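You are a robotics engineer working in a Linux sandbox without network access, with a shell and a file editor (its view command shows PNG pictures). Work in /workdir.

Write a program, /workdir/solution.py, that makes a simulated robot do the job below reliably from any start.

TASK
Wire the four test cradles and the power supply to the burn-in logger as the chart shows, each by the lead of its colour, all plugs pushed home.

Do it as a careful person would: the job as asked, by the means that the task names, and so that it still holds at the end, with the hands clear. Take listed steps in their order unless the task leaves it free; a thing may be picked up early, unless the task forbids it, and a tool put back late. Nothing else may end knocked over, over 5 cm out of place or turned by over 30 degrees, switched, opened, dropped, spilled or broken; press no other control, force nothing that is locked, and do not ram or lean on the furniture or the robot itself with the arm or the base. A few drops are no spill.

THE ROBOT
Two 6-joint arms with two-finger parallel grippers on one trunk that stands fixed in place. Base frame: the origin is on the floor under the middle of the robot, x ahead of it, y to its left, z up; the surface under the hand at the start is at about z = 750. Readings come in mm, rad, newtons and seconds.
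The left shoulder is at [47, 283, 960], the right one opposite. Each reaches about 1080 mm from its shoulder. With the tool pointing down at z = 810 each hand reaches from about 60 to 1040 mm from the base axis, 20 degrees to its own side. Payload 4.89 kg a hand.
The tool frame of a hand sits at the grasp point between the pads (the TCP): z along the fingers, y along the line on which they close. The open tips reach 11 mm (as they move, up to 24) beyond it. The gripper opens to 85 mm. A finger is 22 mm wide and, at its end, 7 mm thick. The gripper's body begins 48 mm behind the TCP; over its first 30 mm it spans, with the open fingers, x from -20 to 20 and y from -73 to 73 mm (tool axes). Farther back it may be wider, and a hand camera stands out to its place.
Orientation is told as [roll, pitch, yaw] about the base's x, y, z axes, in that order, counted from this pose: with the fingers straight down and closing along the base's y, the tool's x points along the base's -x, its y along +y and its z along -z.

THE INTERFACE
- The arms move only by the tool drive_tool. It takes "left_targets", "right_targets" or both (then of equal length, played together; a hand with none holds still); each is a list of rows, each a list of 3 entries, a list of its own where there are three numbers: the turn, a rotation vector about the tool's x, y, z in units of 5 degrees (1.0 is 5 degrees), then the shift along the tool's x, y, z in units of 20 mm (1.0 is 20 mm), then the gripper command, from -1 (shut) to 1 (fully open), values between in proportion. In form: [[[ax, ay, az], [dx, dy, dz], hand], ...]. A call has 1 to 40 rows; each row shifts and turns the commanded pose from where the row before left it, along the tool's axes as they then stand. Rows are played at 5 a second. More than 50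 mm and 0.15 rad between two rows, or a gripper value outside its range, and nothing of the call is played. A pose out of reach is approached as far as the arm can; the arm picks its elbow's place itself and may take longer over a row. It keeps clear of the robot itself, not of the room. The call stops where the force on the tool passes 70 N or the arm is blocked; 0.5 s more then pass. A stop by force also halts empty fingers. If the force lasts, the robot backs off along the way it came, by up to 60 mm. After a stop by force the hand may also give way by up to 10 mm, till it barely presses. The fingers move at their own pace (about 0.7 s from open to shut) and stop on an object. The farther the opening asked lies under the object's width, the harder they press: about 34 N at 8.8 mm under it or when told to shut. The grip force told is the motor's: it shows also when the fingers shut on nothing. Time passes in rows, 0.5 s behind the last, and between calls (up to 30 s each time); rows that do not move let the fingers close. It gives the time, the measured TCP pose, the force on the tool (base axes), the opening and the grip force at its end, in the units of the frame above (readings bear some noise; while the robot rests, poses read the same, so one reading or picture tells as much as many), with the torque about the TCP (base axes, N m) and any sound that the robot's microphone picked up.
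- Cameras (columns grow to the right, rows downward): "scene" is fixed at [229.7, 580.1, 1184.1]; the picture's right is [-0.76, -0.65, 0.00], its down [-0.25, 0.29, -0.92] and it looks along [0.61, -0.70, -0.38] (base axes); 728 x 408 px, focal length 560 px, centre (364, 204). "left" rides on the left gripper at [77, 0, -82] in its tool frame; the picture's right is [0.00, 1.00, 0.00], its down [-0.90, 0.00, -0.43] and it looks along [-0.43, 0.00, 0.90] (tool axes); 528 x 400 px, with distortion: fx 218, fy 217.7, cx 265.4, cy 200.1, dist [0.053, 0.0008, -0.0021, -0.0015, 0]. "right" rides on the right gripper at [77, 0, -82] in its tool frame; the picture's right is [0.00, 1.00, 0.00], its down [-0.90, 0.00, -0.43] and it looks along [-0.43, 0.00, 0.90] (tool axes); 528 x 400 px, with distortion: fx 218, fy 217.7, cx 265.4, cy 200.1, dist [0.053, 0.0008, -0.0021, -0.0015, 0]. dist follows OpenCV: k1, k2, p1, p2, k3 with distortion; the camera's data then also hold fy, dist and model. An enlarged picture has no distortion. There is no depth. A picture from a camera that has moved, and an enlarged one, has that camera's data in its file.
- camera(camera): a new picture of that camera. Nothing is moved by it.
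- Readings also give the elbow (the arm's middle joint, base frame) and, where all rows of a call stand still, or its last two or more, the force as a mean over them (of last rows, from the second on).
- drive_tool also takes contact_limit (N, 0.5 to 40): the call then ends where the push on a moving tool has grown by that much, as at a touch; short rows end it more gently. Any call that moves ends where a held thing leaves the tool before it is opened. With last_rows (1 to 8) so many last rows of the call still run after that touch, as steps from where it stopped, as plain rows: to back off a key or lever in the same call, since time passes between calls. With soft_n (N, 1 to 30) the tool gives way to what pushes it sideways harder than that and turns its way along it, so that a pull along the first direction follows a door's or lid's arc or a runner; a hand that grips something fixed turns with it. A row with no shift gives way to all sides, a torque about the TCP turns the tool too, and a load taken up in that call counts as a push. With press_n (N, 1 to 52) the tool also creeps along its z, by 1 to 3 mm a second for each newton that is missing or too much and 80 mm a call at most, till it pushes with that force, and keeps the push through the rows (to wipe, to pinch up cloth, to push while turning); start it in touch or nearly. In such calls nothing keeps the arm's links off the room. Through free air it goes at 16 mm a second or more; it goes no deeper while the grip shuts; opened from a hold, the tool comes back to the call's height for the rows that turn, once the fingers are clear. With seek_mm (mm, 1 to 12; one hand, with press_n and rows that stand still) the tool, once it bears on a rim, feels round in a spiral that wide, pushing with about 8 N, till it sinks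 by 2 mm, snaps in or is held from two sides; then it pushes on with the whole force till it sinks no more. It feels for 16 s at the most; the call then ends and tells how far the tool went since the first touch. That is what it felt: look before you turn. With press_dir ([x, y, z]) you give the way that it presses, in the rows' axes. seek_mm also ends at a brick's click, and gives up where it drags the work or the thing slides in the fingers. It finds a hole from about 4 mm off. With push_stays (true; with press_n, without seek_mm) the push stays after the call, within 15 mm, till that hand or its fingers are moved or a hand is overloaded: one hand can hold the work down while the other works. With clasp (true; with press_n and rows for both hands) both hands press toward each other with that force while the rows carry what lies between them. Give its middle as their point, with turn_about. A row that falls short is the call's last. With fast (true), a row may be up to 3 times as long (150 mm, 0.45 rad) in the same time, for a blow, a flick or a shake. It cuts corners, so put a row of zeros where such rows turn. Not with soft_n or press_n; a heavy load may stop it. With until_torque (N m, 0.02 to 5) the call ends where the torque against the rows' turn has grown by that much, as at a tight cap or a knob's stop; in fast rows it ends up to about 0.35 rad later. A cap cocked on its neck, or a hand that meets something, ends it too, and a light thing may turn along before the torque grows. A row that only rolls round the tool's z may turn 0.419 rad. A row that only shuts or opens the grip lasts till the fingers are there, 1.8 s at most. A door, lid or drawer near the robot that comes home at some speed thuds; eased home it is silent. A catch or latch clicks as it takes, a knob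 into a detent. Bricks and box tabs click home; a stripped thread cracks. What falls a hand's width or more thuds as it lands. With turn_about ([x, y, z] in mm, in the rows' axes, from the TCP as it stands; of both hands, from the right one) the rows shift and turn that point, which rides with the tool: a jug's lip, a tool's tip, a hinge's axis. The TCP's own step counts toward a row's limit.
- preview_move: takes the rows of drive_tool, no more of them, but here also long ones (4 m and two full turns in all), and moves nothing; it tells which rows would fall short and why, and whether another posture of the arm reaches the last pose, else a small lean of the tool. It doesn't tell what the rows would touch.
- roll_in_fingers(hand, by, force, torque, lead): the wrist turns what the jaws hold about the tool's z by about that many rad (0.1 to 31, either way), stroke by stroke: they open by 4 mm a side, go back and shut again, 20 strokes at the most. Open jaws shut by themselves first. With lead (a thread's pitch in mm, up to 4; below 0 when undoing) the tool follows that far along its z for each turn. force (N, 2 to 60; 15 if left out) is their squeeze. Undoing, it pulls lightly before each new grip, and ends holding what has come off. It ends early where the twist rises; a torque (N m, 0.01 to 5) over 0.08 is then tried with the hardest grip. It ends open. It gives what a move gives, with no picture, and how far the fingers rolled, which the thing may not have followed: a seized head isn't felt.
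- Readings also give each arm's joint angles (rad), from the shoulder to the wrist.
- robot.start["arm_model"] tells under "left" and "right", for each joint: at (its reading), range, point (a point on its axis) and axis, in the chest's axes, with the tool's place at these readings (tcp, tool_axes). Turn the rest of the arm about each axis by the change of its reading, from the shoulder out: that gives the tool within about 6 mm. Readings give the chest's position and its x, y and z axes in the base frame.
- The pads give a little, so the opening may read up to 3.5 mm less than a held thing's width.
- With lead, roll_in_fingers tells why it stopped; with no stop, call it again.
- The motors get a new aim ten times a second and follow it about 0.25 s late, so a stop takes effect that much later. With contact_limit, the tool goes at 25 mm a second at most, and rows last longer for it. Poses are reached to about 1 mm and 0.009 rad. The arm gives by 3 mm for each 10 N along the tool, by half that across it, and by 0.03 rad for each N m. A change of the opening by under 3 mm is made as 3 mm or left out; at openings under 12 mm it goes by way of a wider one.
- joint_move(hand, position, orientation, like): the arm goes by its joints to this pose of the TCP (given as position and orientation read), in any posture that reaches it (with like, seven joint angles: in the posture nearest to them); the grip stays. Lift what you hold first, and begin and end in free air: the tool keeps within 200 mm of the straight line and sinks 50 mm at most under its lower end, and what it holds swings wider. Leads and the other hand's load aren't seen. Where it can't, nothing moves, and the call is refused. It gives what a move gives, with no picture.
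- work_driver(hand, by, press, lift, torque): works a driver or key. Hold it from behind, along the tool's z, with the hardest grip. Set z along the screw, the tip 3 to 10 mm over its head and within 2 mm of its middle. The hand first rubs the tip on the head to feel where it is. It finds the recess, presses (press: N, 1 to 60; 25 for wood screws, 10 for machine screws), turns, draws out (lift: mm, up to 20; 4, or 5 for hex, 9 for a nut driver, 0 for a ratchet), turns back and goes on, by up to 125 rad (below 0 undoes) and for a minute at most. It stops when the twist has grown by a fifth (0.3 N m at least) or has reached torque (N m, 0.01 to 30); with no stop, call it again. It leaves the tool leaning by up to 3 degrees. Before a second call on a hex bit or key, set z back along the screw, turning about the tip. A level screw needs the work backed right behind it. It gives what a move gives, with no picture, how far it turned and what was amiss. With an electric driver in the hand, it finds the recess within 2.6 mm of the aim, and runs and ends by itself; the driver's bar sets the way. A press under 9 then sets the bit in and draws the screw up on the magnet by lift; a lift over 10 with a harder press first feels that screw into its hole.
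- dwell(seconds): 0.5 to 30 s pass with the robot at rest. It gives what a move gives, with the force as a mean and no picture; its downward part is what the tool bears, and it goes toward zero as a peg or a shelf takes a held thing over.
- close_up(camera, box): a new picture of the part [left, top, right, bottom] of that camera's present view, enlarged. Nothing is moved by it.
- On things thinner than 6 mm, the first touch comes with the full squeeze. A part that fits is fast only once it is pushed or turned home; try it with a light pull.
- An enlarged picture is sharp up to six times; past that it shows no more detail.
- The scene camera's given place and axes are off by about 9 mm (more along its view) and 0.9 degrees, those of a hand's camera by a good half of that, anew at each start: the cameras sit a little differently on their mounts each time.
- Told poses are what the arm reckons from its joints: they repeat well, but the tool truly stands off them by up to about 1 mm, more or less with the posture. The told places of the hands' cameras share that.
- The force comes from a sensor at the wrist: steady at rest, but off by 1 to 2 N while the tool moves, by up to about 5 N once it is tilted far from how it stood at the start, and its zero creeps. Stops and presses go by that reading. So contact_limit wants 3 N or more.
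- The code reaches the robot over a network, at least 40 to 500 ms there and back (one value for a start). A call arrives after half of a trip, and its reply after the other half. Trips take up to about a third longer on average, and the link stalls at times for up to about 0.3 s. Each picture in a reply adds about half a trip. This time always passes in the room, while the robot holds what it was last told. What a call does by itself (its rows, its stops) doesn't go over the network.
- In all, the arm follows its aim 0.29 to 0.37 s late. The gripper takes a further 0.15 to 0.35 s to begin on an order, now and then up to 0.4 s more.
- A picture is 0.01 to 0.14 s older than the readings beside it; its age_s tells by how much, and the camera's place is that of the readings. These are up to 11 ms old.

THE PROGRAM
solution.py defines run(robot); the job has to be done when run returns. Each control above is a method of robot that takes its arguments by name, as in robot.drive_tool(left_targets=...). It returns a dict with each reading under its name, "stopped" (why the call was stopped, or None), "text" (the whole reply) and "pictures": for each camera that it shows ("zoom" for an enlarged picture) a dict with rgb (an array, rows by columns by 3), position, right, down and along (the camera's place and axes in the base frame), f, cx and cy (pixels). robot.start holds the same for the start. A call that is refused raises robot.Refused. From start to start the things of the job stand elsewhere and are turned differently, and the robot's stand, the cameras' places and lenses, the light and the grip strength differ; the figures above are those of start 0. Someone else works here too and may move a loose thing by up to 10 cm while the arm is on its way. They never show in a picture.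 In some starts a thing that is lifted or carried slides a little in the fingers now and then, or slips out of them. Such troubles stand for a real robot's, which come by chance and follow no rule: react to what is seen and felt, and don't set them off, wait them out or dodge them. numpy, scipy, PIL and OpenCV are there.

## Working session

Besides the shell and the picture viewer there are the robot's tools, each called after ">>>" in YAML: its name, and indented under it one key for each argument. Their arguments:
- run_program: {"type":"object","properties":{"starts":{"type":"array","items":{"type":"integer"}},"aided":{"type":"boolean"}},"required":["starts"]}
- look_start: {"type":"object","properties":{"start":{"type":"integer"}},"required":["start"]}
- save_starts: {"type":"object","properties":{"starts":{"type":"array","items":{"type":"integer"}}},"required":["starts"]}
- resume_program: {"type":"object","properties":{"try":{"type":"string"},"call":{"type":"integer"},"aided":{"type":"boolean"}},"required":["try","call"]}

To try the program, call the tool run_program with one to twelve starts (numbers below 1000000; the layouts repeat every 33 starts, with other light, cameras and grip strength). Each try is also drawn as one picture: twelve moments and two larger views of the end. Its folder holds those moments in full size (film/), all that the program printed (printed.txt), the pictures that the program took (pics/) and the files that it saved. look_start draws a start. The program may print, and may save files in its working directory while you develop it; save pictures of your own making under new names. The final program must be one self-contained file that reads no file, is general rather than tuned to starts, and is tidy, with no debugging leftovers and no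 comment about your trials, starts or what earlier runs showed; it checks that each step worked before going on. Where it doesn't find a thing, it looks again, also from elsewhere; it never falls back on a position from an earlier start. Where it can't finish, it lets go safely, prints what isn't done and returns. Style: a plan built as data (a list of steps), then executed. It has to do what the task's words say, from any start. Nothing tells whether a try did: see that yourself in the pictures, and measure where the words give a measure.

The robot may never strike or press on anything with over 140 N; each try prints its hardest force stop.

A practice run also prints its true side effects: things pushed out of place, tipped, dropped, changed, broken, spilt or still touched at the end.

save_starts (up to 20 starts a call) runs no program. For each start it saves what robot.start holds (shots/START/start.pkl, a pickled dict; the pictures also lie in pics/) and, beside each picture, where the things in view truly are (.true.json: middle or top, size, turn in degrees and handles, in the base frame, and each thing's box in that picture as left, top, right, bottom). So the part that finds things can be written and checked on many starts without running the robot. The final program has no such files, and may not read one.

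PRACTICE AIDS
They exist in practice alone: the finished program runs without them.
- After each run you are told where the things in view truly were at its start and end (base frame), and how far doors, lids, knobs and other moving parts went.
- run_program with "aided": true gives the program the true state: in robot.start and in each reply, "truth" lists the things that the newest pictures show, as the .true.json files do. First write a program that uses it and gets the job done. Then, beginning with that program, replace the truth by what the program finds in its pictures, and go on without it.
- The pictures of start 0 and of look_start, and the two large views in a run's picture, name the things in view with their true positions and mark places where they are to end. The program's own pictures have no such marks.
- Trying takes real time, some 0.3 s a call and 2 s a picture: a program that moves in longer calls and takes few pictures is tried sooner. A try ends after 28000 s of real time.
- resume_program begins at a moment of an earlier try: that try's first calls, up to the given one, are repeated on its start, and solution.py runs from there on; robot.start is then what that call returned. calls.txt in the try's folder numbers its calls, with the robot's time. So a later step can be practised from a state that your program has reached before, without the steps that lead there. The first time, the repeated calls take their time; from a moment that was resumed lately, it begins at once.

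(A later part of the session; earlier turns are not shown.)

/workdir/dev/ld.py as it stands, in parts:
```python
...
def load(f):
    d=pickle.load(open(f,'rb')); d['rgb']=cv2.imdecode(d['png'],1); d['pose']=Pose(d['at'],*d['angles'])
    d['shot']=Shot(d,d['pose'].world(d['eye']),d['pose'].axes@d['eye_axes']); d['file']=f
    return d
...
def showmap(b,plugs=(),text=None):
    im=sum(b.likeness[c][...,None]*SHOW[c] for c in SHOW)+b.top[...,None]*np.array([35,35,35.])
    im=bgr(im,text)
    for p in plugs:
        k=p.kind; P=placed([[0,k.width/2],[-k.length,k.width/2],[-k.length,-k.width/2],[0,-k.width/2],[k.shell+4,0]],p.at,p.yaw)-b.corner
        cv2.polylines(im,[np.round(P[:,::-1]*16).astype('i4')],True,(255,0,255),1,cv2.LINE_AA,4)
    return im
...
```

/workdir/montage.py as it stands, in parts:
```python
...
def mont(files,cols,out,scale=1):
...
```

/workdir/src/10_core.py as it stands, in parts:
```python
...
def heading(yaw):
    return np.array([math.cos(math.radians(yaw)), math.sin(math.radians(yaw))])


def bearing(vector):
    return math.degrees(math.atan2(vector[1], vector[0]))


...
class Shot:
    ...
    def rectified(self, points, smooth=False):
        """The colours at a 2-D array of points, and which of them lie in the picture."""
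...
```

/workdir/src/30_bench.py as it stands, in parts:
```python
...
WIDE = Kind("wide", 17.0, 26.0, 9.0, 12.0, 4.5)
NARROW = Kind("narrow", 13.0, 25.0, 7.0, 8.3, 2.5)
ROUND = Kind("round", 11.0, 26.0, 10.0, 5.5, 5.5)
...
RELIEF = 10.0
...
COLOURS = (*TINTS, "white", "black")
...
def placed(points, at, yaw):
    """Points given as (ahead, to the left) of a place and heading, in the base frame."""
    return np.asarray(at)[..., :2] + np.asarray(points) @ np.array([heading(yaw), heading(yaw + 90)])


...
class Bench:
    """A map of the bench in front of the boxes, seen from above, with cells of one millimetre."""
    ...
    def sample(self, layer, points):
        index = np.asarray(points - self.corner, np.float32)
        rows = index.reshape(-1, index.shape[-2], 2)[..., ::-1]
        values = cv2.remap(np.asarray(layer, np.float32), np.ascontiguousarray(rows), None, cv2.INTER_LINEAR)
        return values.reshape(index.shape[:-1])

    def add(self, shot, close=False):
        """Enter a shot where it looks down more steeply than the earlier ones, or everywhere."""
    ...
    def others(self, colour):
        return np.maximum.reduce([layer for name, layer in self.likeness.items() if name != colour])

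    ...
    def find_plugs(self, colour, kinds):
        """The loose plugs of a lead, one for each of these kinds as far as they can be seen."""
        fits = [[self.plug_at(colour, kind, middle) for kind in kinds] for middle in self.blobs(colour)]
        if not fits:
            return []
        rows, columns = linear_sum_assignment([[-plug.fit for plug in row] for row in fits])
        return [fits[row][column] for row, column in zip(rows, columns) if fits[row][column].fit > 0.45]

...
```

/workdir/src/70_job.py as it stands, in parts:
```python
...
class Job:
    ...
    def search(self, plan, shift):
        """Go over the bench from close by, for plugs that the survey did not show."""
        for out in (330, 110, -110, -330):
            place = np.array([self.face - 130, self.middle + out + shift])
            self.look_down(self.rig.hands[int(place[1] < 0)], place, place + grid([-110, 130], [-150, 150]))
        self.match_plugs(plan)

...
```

```bash
cd /workdir; cat dev/hooks.py dev/ld.py dev/ov.py dev/vf.py sm.py blk.sh mk.sh; ls runs | tail -20; nproc; free -g
```

```text
# ===== development hooks =====
import pickle, time, sys, traceback
np.set_printoptions(precision=2, suppress=True, linewidth=170)
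T0 = time.time(); CALLS = [0]; TAG = ['']; EXTRA = {}
def log(*a):
    with open('log.txt', 'a') as f: print(*a, file=f)
_call = Rig.call
def call(self, control, **k):
    r = _call(self, control, **k); CALLS[0] += 1
    if control == 'drive_tool':
        for h in SIDES:
            if h + '_targets' in k:
                log('  #%d %.1f' % (CALLS[0], r['clock']), h[0], len(k[h + '_targets']), r[h + '_position'], np.degrees(r[h + '_orientation']).round(1), 'F', r[h + '_wrist_force'], 'gap', r[h + '_finger_gap'], r[h + '_grasp_force'], {a: b for a, b in k.items() if 'targets' not in a and a != 'press_dir'} or '', (r['stopped'] or '')[:75], [l[:150] for l in r['text'].split('\n') if not l.startswith(('left_', 'right_', 'chest', 'clock', 'stopped', 'left joints', 'right joints'))] or '')
    elif 'heard' in r['text']: log('  #%d' % CALLS[0], control, [l for l in r['text'].split('\n') if 'heard' in l])
    return r
Rig.call = call
_picture = Hand.picture
def picture(self, box):
    p = _picture(self, box); f = sys._getframe(1)
    while f.f_code.co_name in ('look', 'shot', 'picture', '<listcomp>', 'look_down'): f = f.f_back
    name = 'p%03d_%s_%s' % (CALLS[0], TAG[0] or f.f_code.co_name, self.name[0])
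    pose = self.pose
    d = dict(f=p['f'], cx=p['cx'], cy=p['cy'], png=cv2.imencode('.png', p['rgb'])[1], eye=self.eye, eye_axes=self.eye_axes, at=pose.at, angles=pose.angles, gap=self.gap, hand=self.name, truth=self.rig.reading.get('truth'), **EXTRA)
    pickle.dump(d, open(name + '.pk', 'wb')); log('  pic', name)
    return p
Hand.picture = picture
def traced(name, show=lambda r: r):
    f = globals()[name]
    def g(*a, **k):
        t = time.process_time(); r = f(*a, **k); log('>', name, show(r), '(%.1fs)' % (time.process_time() - t)); return r
    globals()[name] = g
traced('fit_mount')

def ptxt(p): return '%s-%s(%.0f,%.0f,%.0f|%.2f%s)' % (p.kind.name[0], p.colour, *p.at, p.yaw, p.fit, ' EDGE' * (p.width != p.kind.width))
def gtxt(g): return g and '%s %s w%.0f open%.1f %s %s h%.0f cost %.1f' % (g.hand.name, 'FIRM' if g.firm else 'shift', g.width, g.opening, g.pose.at.round(1), g.pose.angles.round(0), g.height, g.cost)
def wrapm(name, before=None, after=None):
    f = getattr(Job, name)
    def g(self, *a, **k):
        if before: before(self, *a, **k)
        t = time.process_time()
        try: r = f(self, *a, **k)
        except Trouble as e:
            if name in ('attempt', 'find_sockets', 'read_wiring', 'inspect'): log('!!! %s: %s' % (name.replace('attempt', 'do'), e))
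            raise
        except Exception as e:
            if name != 'attempt': raise
            log('BUG', traceback.format_exc()); log('!!! do: BUG %s' % type(e).__name__); raise Trouble('bug')
        if after: after(self, r, time.process_time() - t, *a, **k)
        return r
    setattr(Job, name, g)
SHOW = {'red': (0, 0, 255), 'yellow': (0, 255, 255), 'blue': (255, 80, 0), 'white': (255, 255, 255), 'black': (0, 200, 0), 'blend': (160, 0, 160)}
def savemap(job, name, plugs, grip=None):
    b = job.bench; im = np.clip(sum(b.likeness[c][..., None] * SHOW[c] for c in SHOW) + b.top[..., None] * 35., 0, 255).astype('u1')
    for p in plugs:
        k = p.kind; P = placed([[0, k.width / 2], [-k.length, k.width / 2], [-k.length, -k.width / 2], [0, -k.width / 2], [k.shell + 4, 0]], p.at, p.yaw) - b.corner
        cv2.polylines(im, [np.round(P[:, ::-1] * 16).astype('i4')], True, (255, 0, 255), 1, cv2.LINE_AA, 4)
    if grip:
        for s in (1, -1):
            P = grip.pose.world([[x, s * (grip.opening / 2 + y), finger_length(grip.width)] for x, y in ((-11, 0), (11, 0), (11, 7), (-11, 7))])[:, :2] - b.corner
            cv2.polylines(im, [np.round(P[:, ::-1] * 16).astype('i4')], True, (255, 255, 0), 1, cv2.LINE_AA, 4)
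    cv2.imwrite('m%03d_%s.png' % (CALLS[0], name), im[::-1, ::-1])
def _sv(j, r, t, *a, **k):
    log('> survey (%.1fs)' % t, ' '.join(ptxt(p) for p in j.plugs.values())); savemap(j, 'survey', j.plugs.values())
wrapm('survey', after=_sv)
def _do(j, step, *a):
    log('=== #%d t=%.0f real=%.0f step %s %s y=%.0f' % (CALLS[0], j.rig.reading['clock'], time.time() - T0, step.colour, step.socket.kind.name, step.socket.at[1])); EXTRA.update(colour=step.colour, kind=step.socket.kind.name, socket=step.socket.at, face=j.face)
wrapm('attempt', before=_do, after=lambda j, r, t, *a: log('> do', bool(r)))
for n in ('topple', 'put_down', 'search'): wrapm(n, after=lambda j, r, t, *a, n=n: log('> ' + n, r, [h.gap for h in j.rig.hands]))
wrapm('take', after=lambda j, r, t, g: log('> took %.1f' % g.hand.gap, 'ground %.1f' % (r - BENCH_Z)))
wrapm('look_closely', after=lambda j, r, t, *a: log('> close', ptxt(r)))
def _bg(j, r, t, plug, *a):
    if sys._getframe(2).f_code.co_name == 'urgency': return
    log('> grip (%.1fs)' % t, gtxt(r)); savemap(j, 'grip', [plug], r)
wrapm('best_grip', after=_bg)
def _tilt(j, grip, plug, socket):
    h = grip.hand
    if grip.width != CORD and abs(h.gap - plug.kind.width) > 1:
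        hold = expected_hold(h.pose, plug); EXTRA.update(hold=(hold.front, hold.pitch)); TAG[0] = 'tilted'; h.picture([198, 190, 330, 290]); TAG[0] = ''
wrapm('free_spot', before=_tilt, after=lambda j, r, t, *a: log('> spot (%.1fs)' % t, r.at.round(0), r.angles.round(0)))
wrapm('find_sockets', after=lambda j, r, t: log('> sockets', ' '.join(s.kind.name[0] + ''.join('%s%s' % (h.name[0], p.round(1)) for h, p in s.places.items()) for s in j.sockets)))
wrapm('read_wiring', after=lambda j, r, t: log('> wiring', {c: [j.sockets.index(s) for s in e] for c, e in r.items()}))
wrapm('push_home', before=lambda j, h, p, hold, s: log('> push', hold.front.round(2), round(hold.pitch, 1)), after=lambda j, r, t, h, p, hold, s: log('> pushed', r, 'front at', (h.pose.world(hold.front) - s.place(h)).round(1)))
_measure = seen_hold
def seen_hold(hand, plug, hold):
    EXTRA.update(hold=(hold.front, hold.pitch)); TAG[0] = 'measure_hold'; r = _measure(hand, plug, hold); TAG[0] = ''
    log('> hold', hold.front.round(1), round(hold.pitch, 1), '->', r.front.round(1), round(r.pitch, 1)); return r
_run = run
def run(robot):
    try: _run(robot)
    except Exception:
        log(traceback.format_exc()); print(traceback.format_exc()[-300:])
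    log('END t=? real=%.0f' % (time.time() - T0))
import glob,pickle,sys,os
sys.path.insert(0,'/workdir')
exec(''.join(open(f).read() for f in sorted(glob.glob('/workdir/src/*.py'))))
from montage import mont
np.set_printoptions(precision=2, suppress=True, linewidth=170)
def load(f):
    d=pickle.load(open(f,'rb')); d['rgb']=cv2.imdecode(d['png'],1); d['pose']=Pose(d['at'],*d['angles'])
    d['shot']=Shot(d,d['pose'].world(d['eye']),d['pose'].axes@d['eye_axes']); d['file']=f
    return d
def bgr(im,text=None):
    im=np.clip(im,0,255).astype('u1'); im=np.ascontiguousarray(im[...,::-1]) if im.ndim==3 else cv2.cvtColor(im,cv2.COLOR_GRAY2BGR)
    if text: cv2.putText(im,str(text),(4,14),0,0.5,(0,255,0),1)
    return im
SHOW={'red':(255,0,0),'yellow':(255,255,0),'blue':(0,80,255),'white':(255,255,255),'black':(0,255,0),'blend':(160,0,160)}
def showmap(b,plugs=(),text=None):
    im=sum(b.likeness[c][...,None]*SHOW[c] for c in SHOW)+b.top[...,None]*np.array([35,35,35.])
    im=bgr(im,text)
    for p in plugs:
        k=p.kind; P=placed([[0,k.width/2],[-k.length,k.width/2],[-k.length,-k.width/2],[0,-k.width/2],[k.shell+4,0]],p.at,p.yaw)-b.corner
        cv2.polylines(im,[np.round(P[:,::-1]*16).astype('i4')],True,(255,0,255),1,cv2.LINE_AA,4)
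    return im
def truth_front(t):
    k={'wide':WIDE,'narrow':NARROW,'round':ROUND}[t['name'].split()[0]]; yaw=t['yaw']+90
    tot=k.shell+k.length+10
    return k,np.array(t['centre'][:2])+heading(yaw)*(tot/2-k.shell),wrap(yaw)
exec(open('/workdir/dev/ld.py').read())
import re
# usage: ov.py RUN cols scale start:call ...  top view stitched from the survey pictures at or before that call
ims=[]
for a in sys.argv[4:]:
    st,n=a.split(':'); run='runs/%s_start%s'%(sys.argv[1],st)
    fs=sorted(glob.glob(run+'/p*_survey_?.pk'),key=lambda f:int(re.search(r'/p(\d+)_',f)[1])); fs=[f for f in fs if int(re.search(r'/p(\d+)_',f)[1])<=int(n)][-2:]
    ds=[load(f) for f in fs]; mid=np.mean([d['shot'].eye for d in ds],0); face=mid[0]+175
    X,Y=np.meshgrid(face+25-np.arange(310.),mid[1]+520-np.arange(1040.),indexing='ij'); P=np.dstack([X,Y,np.full(X.shape,754.)])
    out=np.zeros(X.shape+(3,),'f4'); best=np.full(X.shape,1e9)
    for d in ds:
        rgb,seen=d['shot'].rectified(P); dist=np.hypot(X-d['shot'].eye[0],Y-d['shot'].eye[1]); use=seen&(dist<best); out[use]=rgb[use]; best[use]=dist[use]
    ims.append(bgr(out*1.25,a))
mont(ims,int(sys.argv[2]),'v/a.png',float(sys.argv[3]))
exec(open('/workdir/dev/ld.py').read())
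import re
# usage: vf.py RUNPREFIX cols start:call ...   close picture of that attempt, with plug and fingers; robot at the bottom
ims=[]
for a in sys.argv[3:]:
    st,n=a.split(':'); run='runs/%s_start%s'%(sys.argv[1],st)
    L=open(run+'/log.txt').read(); blk=L[L.index('=== #%s '%n):]; blk=blk[:blk.find('\n===',5)] if '\n===' in blk[5:] else blk
    pic=re.search(r'pic (p\d+_look_closely_.)',blk)
    if not pic: continue
    d=load(run+'/'+pic[1]+'.pk'); im=bgr(d['rgb']); sh=d['shot']
    def poly(P,c): cv2.polylines(im,[np.round(sh.project(np.array(P))*16).astype('i4')],True,c,1,cv2.LINE_AA,4)
    m=re.search(r'> close (.)-(\w+)\((\S+),(\S+),(\S+)\|(\d.\d+)( EDGE)?',blk); txt=''
    if m:
        k=dict(w=WIDE,n=NARROW,r=ROUND)[m[1]]; w=9 if m[7] else k.width; txt=m[1]+' '+m[6]+(m[7] or '')
        P=placed([[0,w/2],[-k.length,w/2],[-k.length,-w/2],[0,-w/2],[k.shell+4,0]],np.array([float(m[3]),float(m[4])]),float(m[5]))
        poly(np.c_[P,[754.5]*5],(255,0,255))
        g=re.findall(r'> grip \S+ (\w+) (\w+) w(\d+) open(\S+) \[(.*?)\] \[(.*?)\]',blk[m.end():])
        if g:
            g=g[-1]; pose=Pose(np.array(g[4].split(),float),*np.array(g[5].split(),float)); txt+=' %s r%.0f p%.0f'%(g[1],*pose.angles[:2])
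            for s in (1,-1): poly(pose.world([[x,s*(float(g[3])/2+y),finger_length(float(g[2]))] for x,y in ((-11,0),(11,0),(11,7),(-11,7))]),(255,255,0))
    im=np.ascontiguousarray(im[::-1,::-1][30:370,50:478]); r=re.search(r'!!! do: (.*)',blk)
    cv2.putText(im,a+' '+txt,(4,14),0,0.5,(0,255,0),1); cv2.putText(im,r[1] if r else '',(4,332),0,0.5,(0,255,0),1); ims.append(im)
mont(ims,int(sys.argv[2]),'v/a.png',0.93)
import sys,re,glob
# one token for each attempt:  colour+kind:how:outcome
SH={'the fingers missed the plug':'MISS','the fingers closed on':'gap','the fingers met something on their way down':'MET','the plug was held back':'HELD','the plug slipped out':'SLIP','the plug did not go in':'NOTIN','there is no room for the fingers':'NOROOM','the plug is not where it was':'GONE','the plug was not found':'NOTFOUND',"that was the lead's other plug":'OTHER','there is no free spot for the plug':'NOSPOT','arm was held up on its way':'ARM'}
for run in sorted(sum((glob.glob(a) for a in sys.argv[1:]),[])):
    out=[]; cur=None; end=''
    for l in open(run+'/log.txt'):
        m=re.match(r'=== #(\d+) .* step (\w+) (\w+) y=(\S+)',l)
        if m:
            cur=dict(n=m[1],who={'black':'K','red':'R','blue':'B','yellow':'Y','white':'W'}[m[2]]+(m[3][0] if m[3]!='round' else 'lr'[float(m[4])<150]),how='',res='',x=''); out.append(cur)
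        elif l.startswith('END'): end=l.strip()
        elif l.startswith('Traceback'): end='CRASH'; out.append(dict(n='',who='CRASH',how='',res='x',x=''))
        elif l.startswith('!!!') and not l.startswith('!!! do'): out.append(dict(n='',who=l.strip(),how='',res='x',x=''))
        elif cur is None: continue
        elif l.startswith('> grip'):
            m=re.search(r'\[\s*(\S+)[^\[]*\] h(\d) cost (\S+)',l)
            cur['how']=('F' if 'FIRM' in l else 'c' if ' w4 ' in l else 's' if 'shift' in l else '')
            cur['sty']=(('r%d'%abs(float(m[1])) if abs(float(m[1]))>1 else '')+('^' if m[2]!='0' else '')+('!' if float(m[3])>21.9 else '')) if m else ''
        elif l.startswith('> took'): cur['gap']=l.split()[2]
        elif l.startswith('> topple'): cur['x']+='T' if 'True' in l else 't'
        elif l.startswith('> square_up'): cur['x']+='Q'
        elif l.startswith('> search'): cur['x']+='S'
        elif l.startswith('> hold'): cur['x']+='h'
        elif l.startswith('> do False') and cur['how']=='F': cur['how']='F('+cur.get('gap','')+')'
        elif 'leant' in l and 'LEANT' not in cur['x']: cur['x']+='LEANT'
        elif l.startswith('> close') and 'EDGE' in l: cur['x']+='e'
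        elif 'seek_mm' in l: cur['x']+='~'
        elif 'pop' in l and 'heard' in l: cur['x']+='POP'
        elif 'thud' in l and 'heard' in l: cur['x']+='THUD'
        elif l.startswith('!!! do'):
            t=l[8:].strip()
            for k,v in SH.items(): t=t.replace(k,v)
            cur['res']=t.replace(' mm','').replace(' ','')
    print(run.split('start')[1]+':',' '.join(('%s%s%s%s'%(c['who'],c['how'] if c['how']!='F' else '+' if not c['res'] else 'F',c.get('sty',''),c['x'])+(':'+c['res'] if c['res'] else '')+('#'+c['n'] if c['res'] or c['x'] or c['how']!='F' else '')) for c in out))
#!/bin/sh
# blk.sh RUN start call [width] : the log of one attempt
awk -v n="=== #$3 " 'index($0,n)==1{p=1;print;next} /^=== /{p=0} p' runs/$1_start$2/log.txt | grep -v -E "pic p|> survey" | sed -E 's/ +/ /g; s/\[ /[/g; s/contact_limit/cl/; s/the tool //g' | cut -c1-${4:-170}
#!/bin/sh
cd /workdir && cat src/*.py dev/hooks.py "$@" > solution.py && python -c "import ast;ast.parse(open('solution.py').read())"
014_start42
014_start43
014_start44
014_start48
014_start49
014_start52
014_start59
014_start65
015_start34
015_start36
015_start40
015_start41
015_start42
015_start43
015_start44
015_start48
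015_start49
015_start52
015_start59
015_start65
2
               total        used        free      shared  buff/cache   available
Mem:               3           0           3           0           0           3
Swap:              0           0           0
```

View /workdir/start0/pics/000_scene.png

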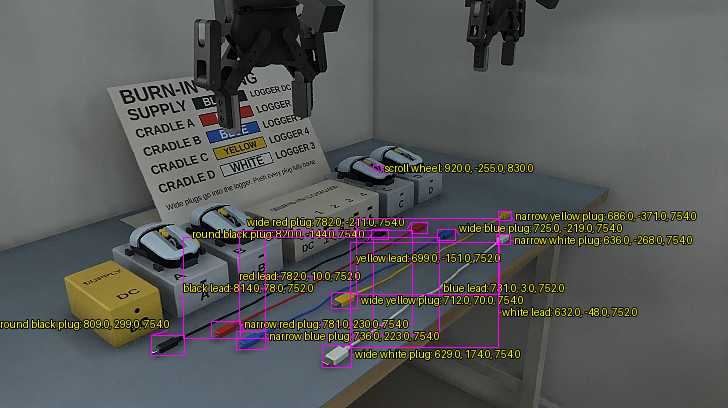

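```bash
cd /workdir; python sm.py 'runs/015_*'; python dev/ov.py 015 2 0.75 34:30 36:30 40:30 41:30 42:30 43:30 44:30 48:30 49:30 52:30 59:30 65:30
```

```text
34: Bn+r10 Kr+ KlFr17POPh~~h~:NOTIN#71 Kl+ Bw+ Rw+ Yn+ Wn+ Rn+!h~~h~#223 Ww+ Yw+
36: Kr+ Rn+ Yn+ Rw+ Kl+ YwFr6:HELD#132 Bn+ Wn+ Ww+^ Bws#216 Bw+ Ywc#254 Ywcr7#271 YwF(8.8)eT#288 YwF(8.8)eT#306 YwF(8.8)eT#324 YwF(8.8)eT#342 YwF(9.2)eT#360 YwF(8.8)eT#378 YwF(8.8)^eT#396 YwF(8.8)r10eT#414 YwF(8.8)^eT#432 YwF(8.8)r13eT#450
40: Rw+ Kl+r17 Rn+ Wn+ Bn+ Kr+ Bw+ Yn+ Yw+^ Ww+
41: Rn+r10 Rw+ Kl+r15 Bn+ Bw+ Yn+ Krc#153 KrF(14.0)#171 KrF(14.0)#189 Kr+e#207 Wn+^ Wws^#249 Ww+ Yw+
42: Bn+^ Bw+ Kl+ Yn+r15 RnF:SLIP#115 Kr+ Wn+ Rn+^ Rw+^ Yw+POPh~~h#218 Ww+
43: Kl+r19e#25 Rn+r10 Kr+e#71 BnF^:MISS#94 Bn+ Wn+ Rws#147 RwFh~h:NOTIN#165 Bw+ Yn+ Yws#246 Yw+ Ww+ RwF!POP:HELD#305 RwF!:SLIP#326 RwF^!:GONE#353 RwF^!:GONE#359 RwFr10!:GONE#365 RwF^!:GONE#371
44: Kl+r10 Bn+h#45 BwF^:MET#71 Wn+ Krc#103 Kr+^ Rw+r13h~#144 Rncr7#176 Rns!#194 RnF(9.4)^T#213 RnF(9.4)^eT#231 Bw+ Yn+ Ww+ Yw+^ RnF(9.4)r13eT#334 RnF(9.0)eT#354 RnF(9.0)eT#372 RnF(9.0)r6eT#390 RnF(9.0)eT#408 RnF(9.0)r10eT#426 RnF(9.4)T#444 RnF(9.0)T#462 RnF(9.0)r6T#480 RnF(9.0)r6T#498
48: Rw+ Kl+r17e#48 Rn+ Wn+h~#94 Bn+ Kr+e#146 Bw+ Yn+h#191 Yw+ Ww+
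49: Kr+ Kl+r15 BnF^:SLIP#69 Bns#91 Bn+ Bw+h~#131 Yn+ Wn+ Ww+^ Yw+ Rw+ RnF(9.2)^eT#266 RnFPOP:HELD#284 RnF(8.7)eT#303 RnF(8.7)eT#321 RnF(8.7)eT#339 RnF(8.7)eT#357 RnF(8.7)eT#375 RnF(9.2)eT#393 RnF(9.2)r6eT#411 RnF(8.7)r10eT#429 RnF(8.7)^eT#447 RnF(8.7)r13eT#465 RnF(9.2)r15eT#485
52: Rn+ Kl+r17 Kr+ Bn+ Wn+ Bw+^ Rw+ Yn+ Ww+^ Yw+
59: Kl+ KrF^:MET#45 BwFr13h~h~:NOTIN#58 Wn+ Bw+h#126 Yn+ Yw+ Rw+ BnF(9.3)r6et#215 BnF(8.7)eT#234 BnF(8.7)eT#253 BnF(8.7)eT#271 BnF(8.7)eT#289 Ww+ Rnsr17t#329 RnF(9.3)eT#350 RnF(9.3)^eT#368 RnF(8.7)r10et#386 Bn+ Krs^#427 Kr+ RnF(15.5)r10#465 RnF(14.3)#483 RnF(15.2)#501 RnFTHUDTHUD:SLIP#519 RnF(15.5)^#541 RnF(15.2)#558 RnFh~~h:NOTIN#575 RnFh~h~:NOTIN#618
65: Kr+ Rn+r13 Bn+r17h#70 Rw+ Bw+ Yn+h~#144 Kl+ Yws^:HELD#194 Wn+ Ww+^ Yws:HELD#258 Yw+^
```

View /workdir/v/a.png

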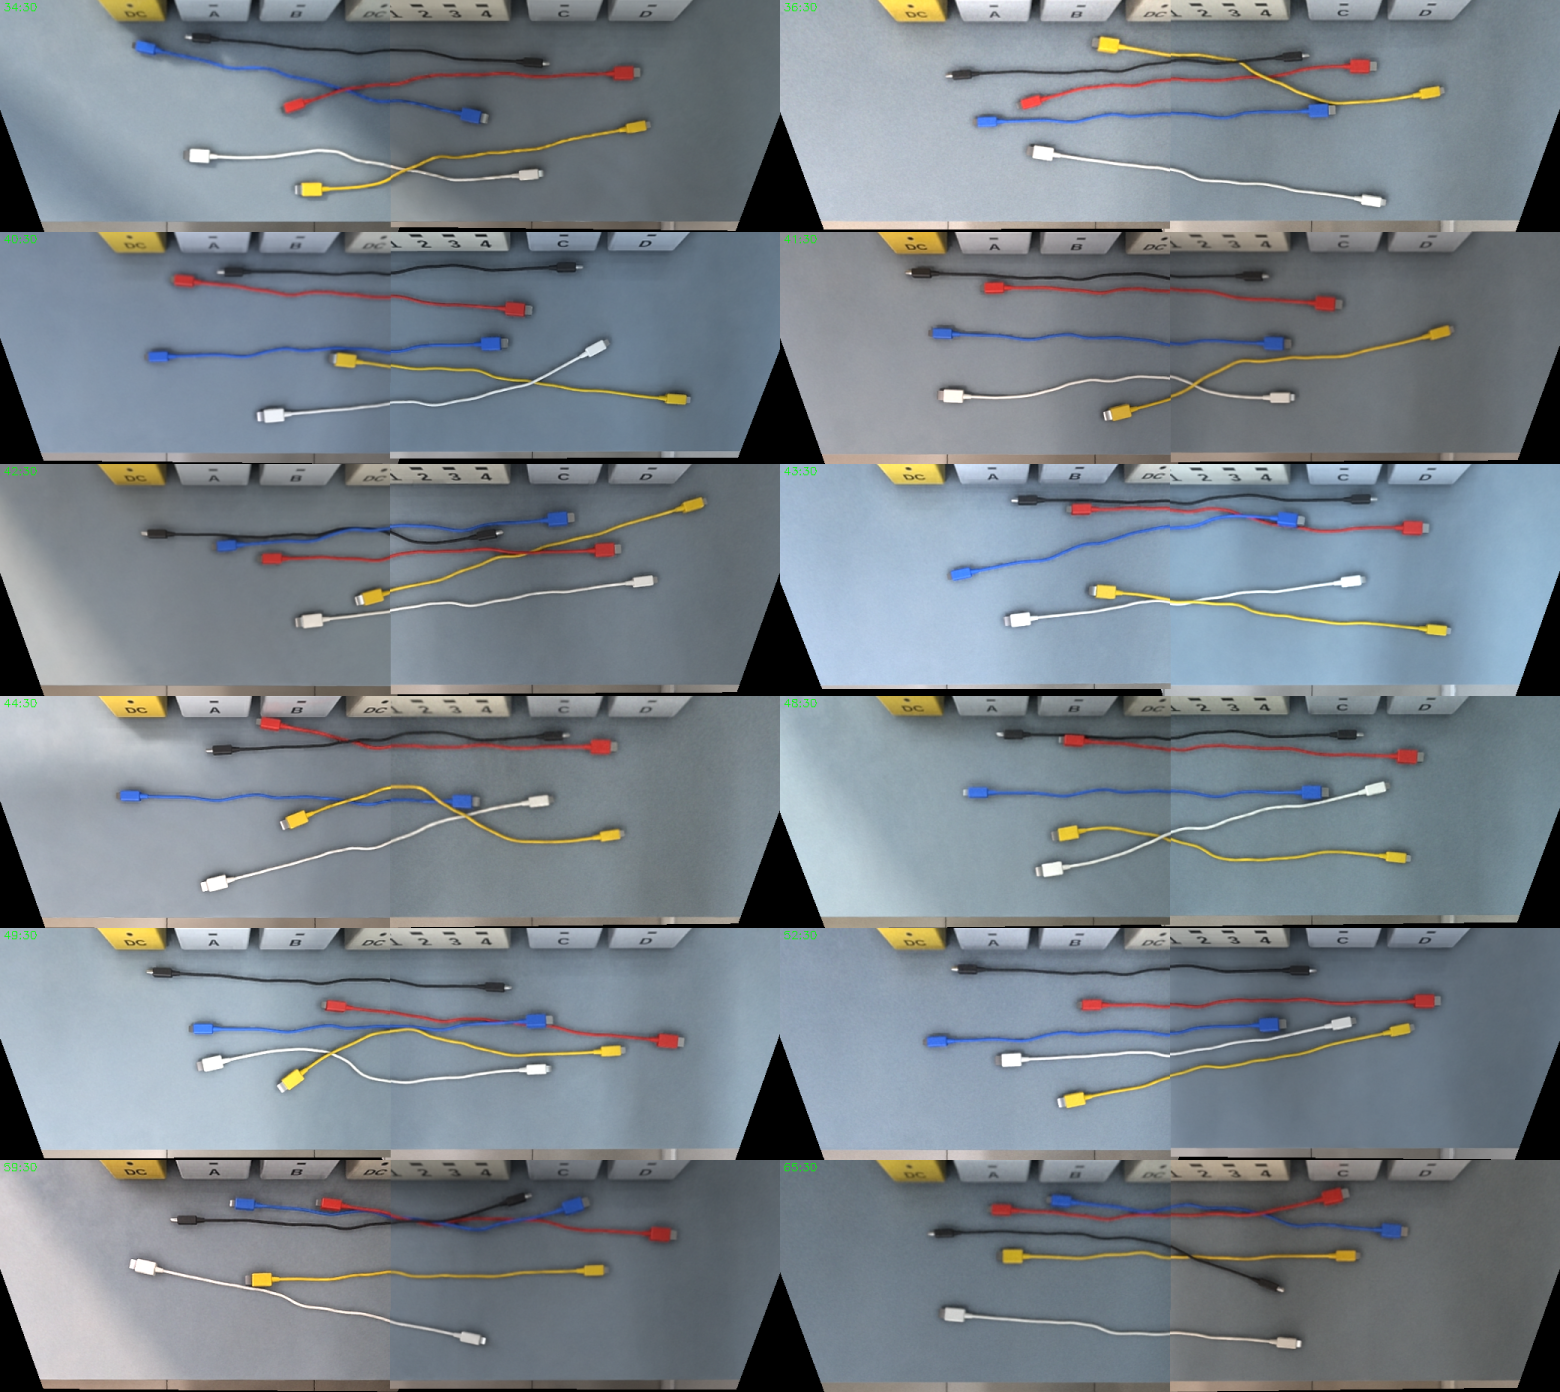

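```bash
cd /workdir; python - <<'E'
import json,glob
f=sorted(glob.glob('shots/1/pics/*.true.json')); print(f)
d=json.load(open(f[-1])); 
L=d if isinstance(d,list) else d.get('things',d)
for t in L: print(t) if 'lead' in str(t) else None
E
ls runs | sed 's/_start.*//' | uniq -c; for r in 009 010 011 012 013 014 015; do echo $r $(ls -d runs/${r}_* | sed 's/.*start//'); done; cat dev/h1.py; cat montage.py; df -h /workdir | tail -1
```

```text
['shots/1/pics/000_left.true.json', 'shots/1/pics/000_right.true.json', 'shots/1/pics/000_scene.true.json']
{'name': 'black lead', 'centre': [815.0, 6.0, 752.0], 'corners': [[800.0, -194.0, 754.0], [830.0, 207.0, 754.0], [830.0, 207.0, 754.0], [800.0, -194.0, 754.0]], 'top_z': 754.0, 'box': [256, 233, 381, 324]}
{'name': 'red lead', 'centre': [776.0, -114.0, 753.0], 'corners': [[784.0, -315.0, 754.0], [784.0, -315.0, 754.0], [747.0, 84.0, 755.0], [747.0, 84.0, 755.0]], 'top_z': 755.0, 'box': [347, 217, 408, 294]}
{'name': 'blue lead', 'centre': [773.0, 84.0, 752.0], 'corners': [[731.0, -113.0, 754.0], [814.0, 280.0, 754.0], [814.0, 280.0, 754.0], [731.0, -113.0, 754.0]], 'top_z': 754.0, 'box': [233, 252, 401, 355]}
{'name': 'yellow lead', 'centre': [670.0, -135.0, 753.0], 'corners': [[708.0, -332.0, 754.0], [708.0, -332.0, 754.0], [630.0, 60.0, 754.0], [630.0, 60.0, 754.0]], 'top_z': 755.0, 'box': [427, 219, 444, 301]}
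{'name': 'white lead', 'centre': [662.0, 10.0, 752.0], 'corners': [[647.0, -189.0, 754.0], [673.0, 209.0, 754.0], [673.0, 209.0, 754.0], [647.0, -189.0, 754.0]], 'top_z': 754.0, 'box': [363, 244, 457, 347]}
      1 003
      1 004
      1 005
      1 006
      3 007
      1 008
      1 009
      1 010
     12 011
      2 012
     12 013
     12 014
     12 015
009 0
010 0
011 101 103 105 110 113 115 120 125 131 142 155 26
012 105 33
013 34 36 40 41 42 43 44 48 49 52 59 65
014 34 36 40 41 42 43 44 48 49 52 59 65
015 34 36 40 41 42 43 44 48 49 52 59 65
exec(open('/workdir/dev/ld.py').read())
K={k.name:k for k in KINDS}
ims=[]
for a in sys.argv[2:]:
    st,n=a.split(':'); fs=sorted(glob.glob('runs/%s_start%s/p*measure_hold*'%(sys.argv[1],st))); f=[f for f in fs if int(f.split('/p')[-1][:3])>=int(n)][0]
    d=load(f); im=bgr(d['rgb']); sh=Shot(d,d['eye'],d['eye_axes']); k=K[d['kind']]; front,pitch=d['hold']
    R=turn(pitch=pitch)@TOOL_DOWN; w=k.width if d['gap']>10 else 9; h=9+k.width-w
    P=[[x,y,z] for x in (0,-k.length) for y in (-w/2,w/2) for z in (-h/2,h/2)]+[[k.shell,y,z] for y in (-k.shell_width/2,k.shell_width/2) for z in (-k.shell_height/2,k.shell_height/2)]
    for p in sh.project(front+np.array(P)@R): cv2.circle(im,tuple(np.round(p).astype(int)),2,(255,0,255),-1)
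    im=np.ascontiguousarray(im[::-1,::-1][:,100:428]); cv2.putText(im,a+' %.0f'%pitch,(4,14),0,0.5,(0,255,0),1); ims.append(im)
mont(ims,5,'v/a.png',0.97)
import sys,cv2,numpy as np
def mont(files,cols,out,scale=1):
    ims=[cv2.imread(f) if isinstance(f,str) else f for f in files]
    if scale!=1: ims=[cv2.resize(i,None,fx=scale,fy=scale,interpolation=cv2.INTER_CUBIC if scale>1 else cv2.INTER_AREA) for i in ims]
    h=max(i.shape[0] for i in ims);w=max(i.shape[1] for i in ims)
    rows=(len(ims)+cols-1)//cols
    M=np.zeros((rows*h,cols*w,3),np.uint8)
    for k,i in enumerate(ims):
        if i.ndim==2: i=cv2.cvtColor(i,cv2.COLOR_GRAY2BGR)
        M[k//cols*h:k//cols*h+i.shape[0],k%cols*w:k%cols*w+i.shape[1]]=i
    cv2.imwrite(out,M)
if __name__=='__main__':
    mont(sys.argv[4:],int(sys.argv[2]),sys.argv[1],float(sys.argv[3]))
/dev/vda        252G  3.3G   78G   4% /
```

```bash
cd /workdir; cat > dev/k1.py <<'E'
exec(open('/workdir/dev/ld.py').read())
import re
def first_survey(run):
    fs=sorted(glob.glob(run+'/p*_survey_?.pk'),key=lambda f:int(re.search(r'/p(\d+)_',f)[1]))[:2]
    ds=[load(f) for f in fs]; mid=np.mean([d['shot'].eye for d in ds],0)
    b=Bench(mid[0]+175,mid[1])
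    for d in ds: b.add(d['shot'])
    return b,ds
def trace(self, first, second):
    ends = [placed([-plug.kind.length - RELIEF, 0], plug.at, plug.yaw) for plug in (first, second)]
    offsets = np.arange(-110.0, 110.1)
    points = (np.linspace(*ends, 100)[:, None] + np.outer(offsets, heading(bearing(ends[1] - ends[0]) + 90)))
    own = gaussian_filter(self.likeness[first.colour] + 0.35 * self.others(first.colour), 1.0)
    bend = 0.03 * (offsets[:, None] - offsets) ** 2
    total, back = -abs(offsets), []
    for gain in self.sample(own, points):
        choice = total - bend
        back.append(choice.argmax(1))
        total = choice.max(1) + gain
    k, line = (total - abs(offsets)).argmax(), []
    for row, before in zip(points[::-1], back[::-1]):
        line.append(row[k]); k = before[k]
    return np.array(line[::-1])
if __name__=='__main__':
  ims=[]
  for run in sys.argv[1:]:
    run='runs/'+run.replace(':','_start')
    b,ds=first_survey(run); im=showmap(b); tr={}
    for c in COLOURS:
        pl=b.find_plugs(c,[ROUND,ROUND] if c=='black' else [WIDE,NARROW])
        if len(pl)<2: print(run,c,'missing'); continue
        t=trace(b,*pl); tr[c]=np.vstack([np.linspace(pl[0].at,t[0],9)[:-1],t,np.linspace(t[-1],pl[1].at,9)[1:]])
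        cv2.polylines(im,[np.round((t-b.corner)[:,::-1]*16).astype('i4')],False,(0,0,0),1,cv2.LINE_AA,4)
    out=[]
    for a,c in itertools.combinations(tr,2):
        D=np.linalg.norm(tr[a][:,None]-tr[c],axis=2)
        if D.min()<4:
            h=[np.maximum(b.sample(b.likeness[o],tr[s])-b.sample(b.likeness[s],tr[s]),0).sum() for s,o in ((a,c),(c,a))]
            out.append('%s/%s %.1f:%.1f'%((c,a,h[0],h[1]) if h[0]>h[1] else (a,c,h[1],h[0])))
    print(run[5:],' | '.join(out))
    im=np.ascontiguousarray(im[::-1,::-1][:270,100:-100]); cv2.putText(im,run[5:],(4,14),0,0.5,(0,255,0),1); ims.append(im)
  mont(ims,2,'v/a.png',0.85)
E
python dev/k1.py 015:34 015:36 015:40 015:41 015:42 015:43 015:44 015:48 015:49 015:52 015:59 015:65
```

```text
015_start34 red/blue 1.8:0.0 | yellow/white 1.8:0.0
015_start36 yellow/red 2.2:0.0 | yellow/black 1.0:0.0
015_start40 white/yellow 1.0:0.0
015_start41 yellow/white 0.7:0.0
015_start42 red/yellow 1.7:0.0 | blue/black 15.6:0.0
015_start43 blue/red 7.7:0.0 | yellow/white 9.3:0.0
015_start44 red/black 0.0:0.0 | yellow/blue 2.9:0.0 | yellow/white 0.9:0.0
015_start48 white/yellow 0.5:0.0
015_start49 blue/red 10.5:0.0 | yellow/white 1.0:0.0
015_start52 
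015_start59 red/blue 8.8:4.4 | red/black 4.6:1.7 | blue/black 1.1:0.1
015_start65 red/blue 2.2:0.0 | yellow/black 0.6:0.0
```

View /workdir/v/a.png

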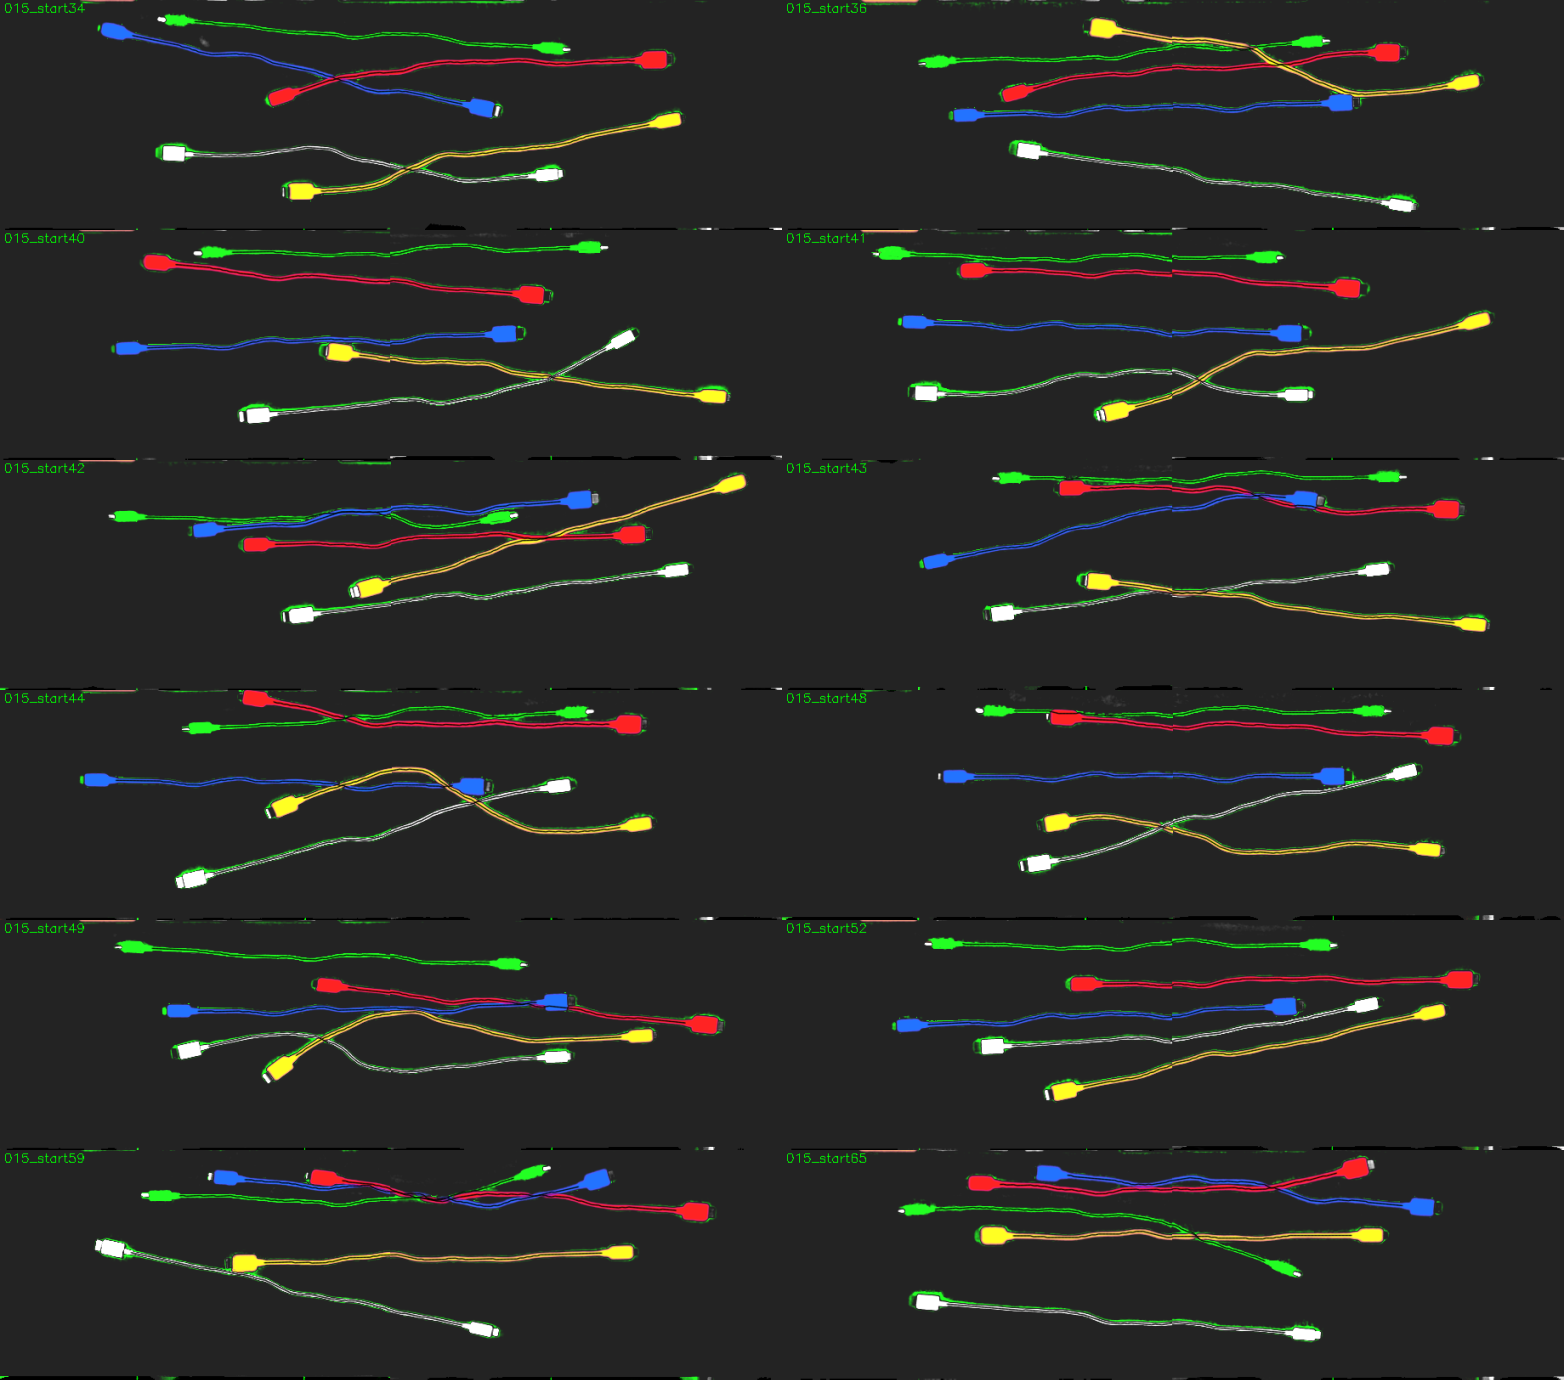

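```bash
cd /workdir; cat > dev/k2.py <<'E'
__name__='x'
exec(open('/workdir/dev/k1.py').read())
ims=[]
for run in sys.argv[1:]:
    run='runs/'+run.replace(':','_start')
    b,ds=first_survey(run); tr={}
    for c in COLOURS:
        pl=b.find_plugs(c,[ROUND,ROUND] if c=='black' else [WIDE,NARROW])
        if len(pl)<2: continue
        t=trace(b,*pl); tr[c]=np.vstack([np.linspace(pl[0].at,t[0],9)[:-1],t,np.linspace(t[-1],pl[1].at,9)[1:]])
    for a,c in itertools.combinations(tr,2):
        D=np.linalg.norm(tr[a][:,None]-tr[c],axis=2)
        if D.min()<4:
            at=tr[a][D.min(1).argmin()]
            d=min(ds,key=lambda d:abs(d['shot'].eye[1]-at[1]))
            X,Y=np.meshgrid(at[0]+np.arange(20,-20,-.33),at[1]+np.arange(62,-62,-.33),indexing='ij')
            rgb,_=d['shot'].rectified(np.dstack([X,Y,np.full(X.shape,754.)]))
            h=[np.maximum(b.sample(b.likeness[o],tr[s])-b.sample(b.likeness[s],tr[s]),0).sum() for s,o in ((a,c),(c,a))]
            ims.append(bgr(rgb*1.3,run[14:]+' %s/%s %.1f:%.1f'%((c,a,h[0],h[1]) if h[0]>h[1] else (a,c,h[1],h[0]))))
mont(ims,4,'v/a.png',1)
E
python dev/k2.py 015:34 015:36 015:40 015:41 015:42 015:43 015:44 015:48 015:49 015:52 015:59 015:65 011:101 011:103 011:105 011:113 011:120 011:155
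```

```text
(no output)
```

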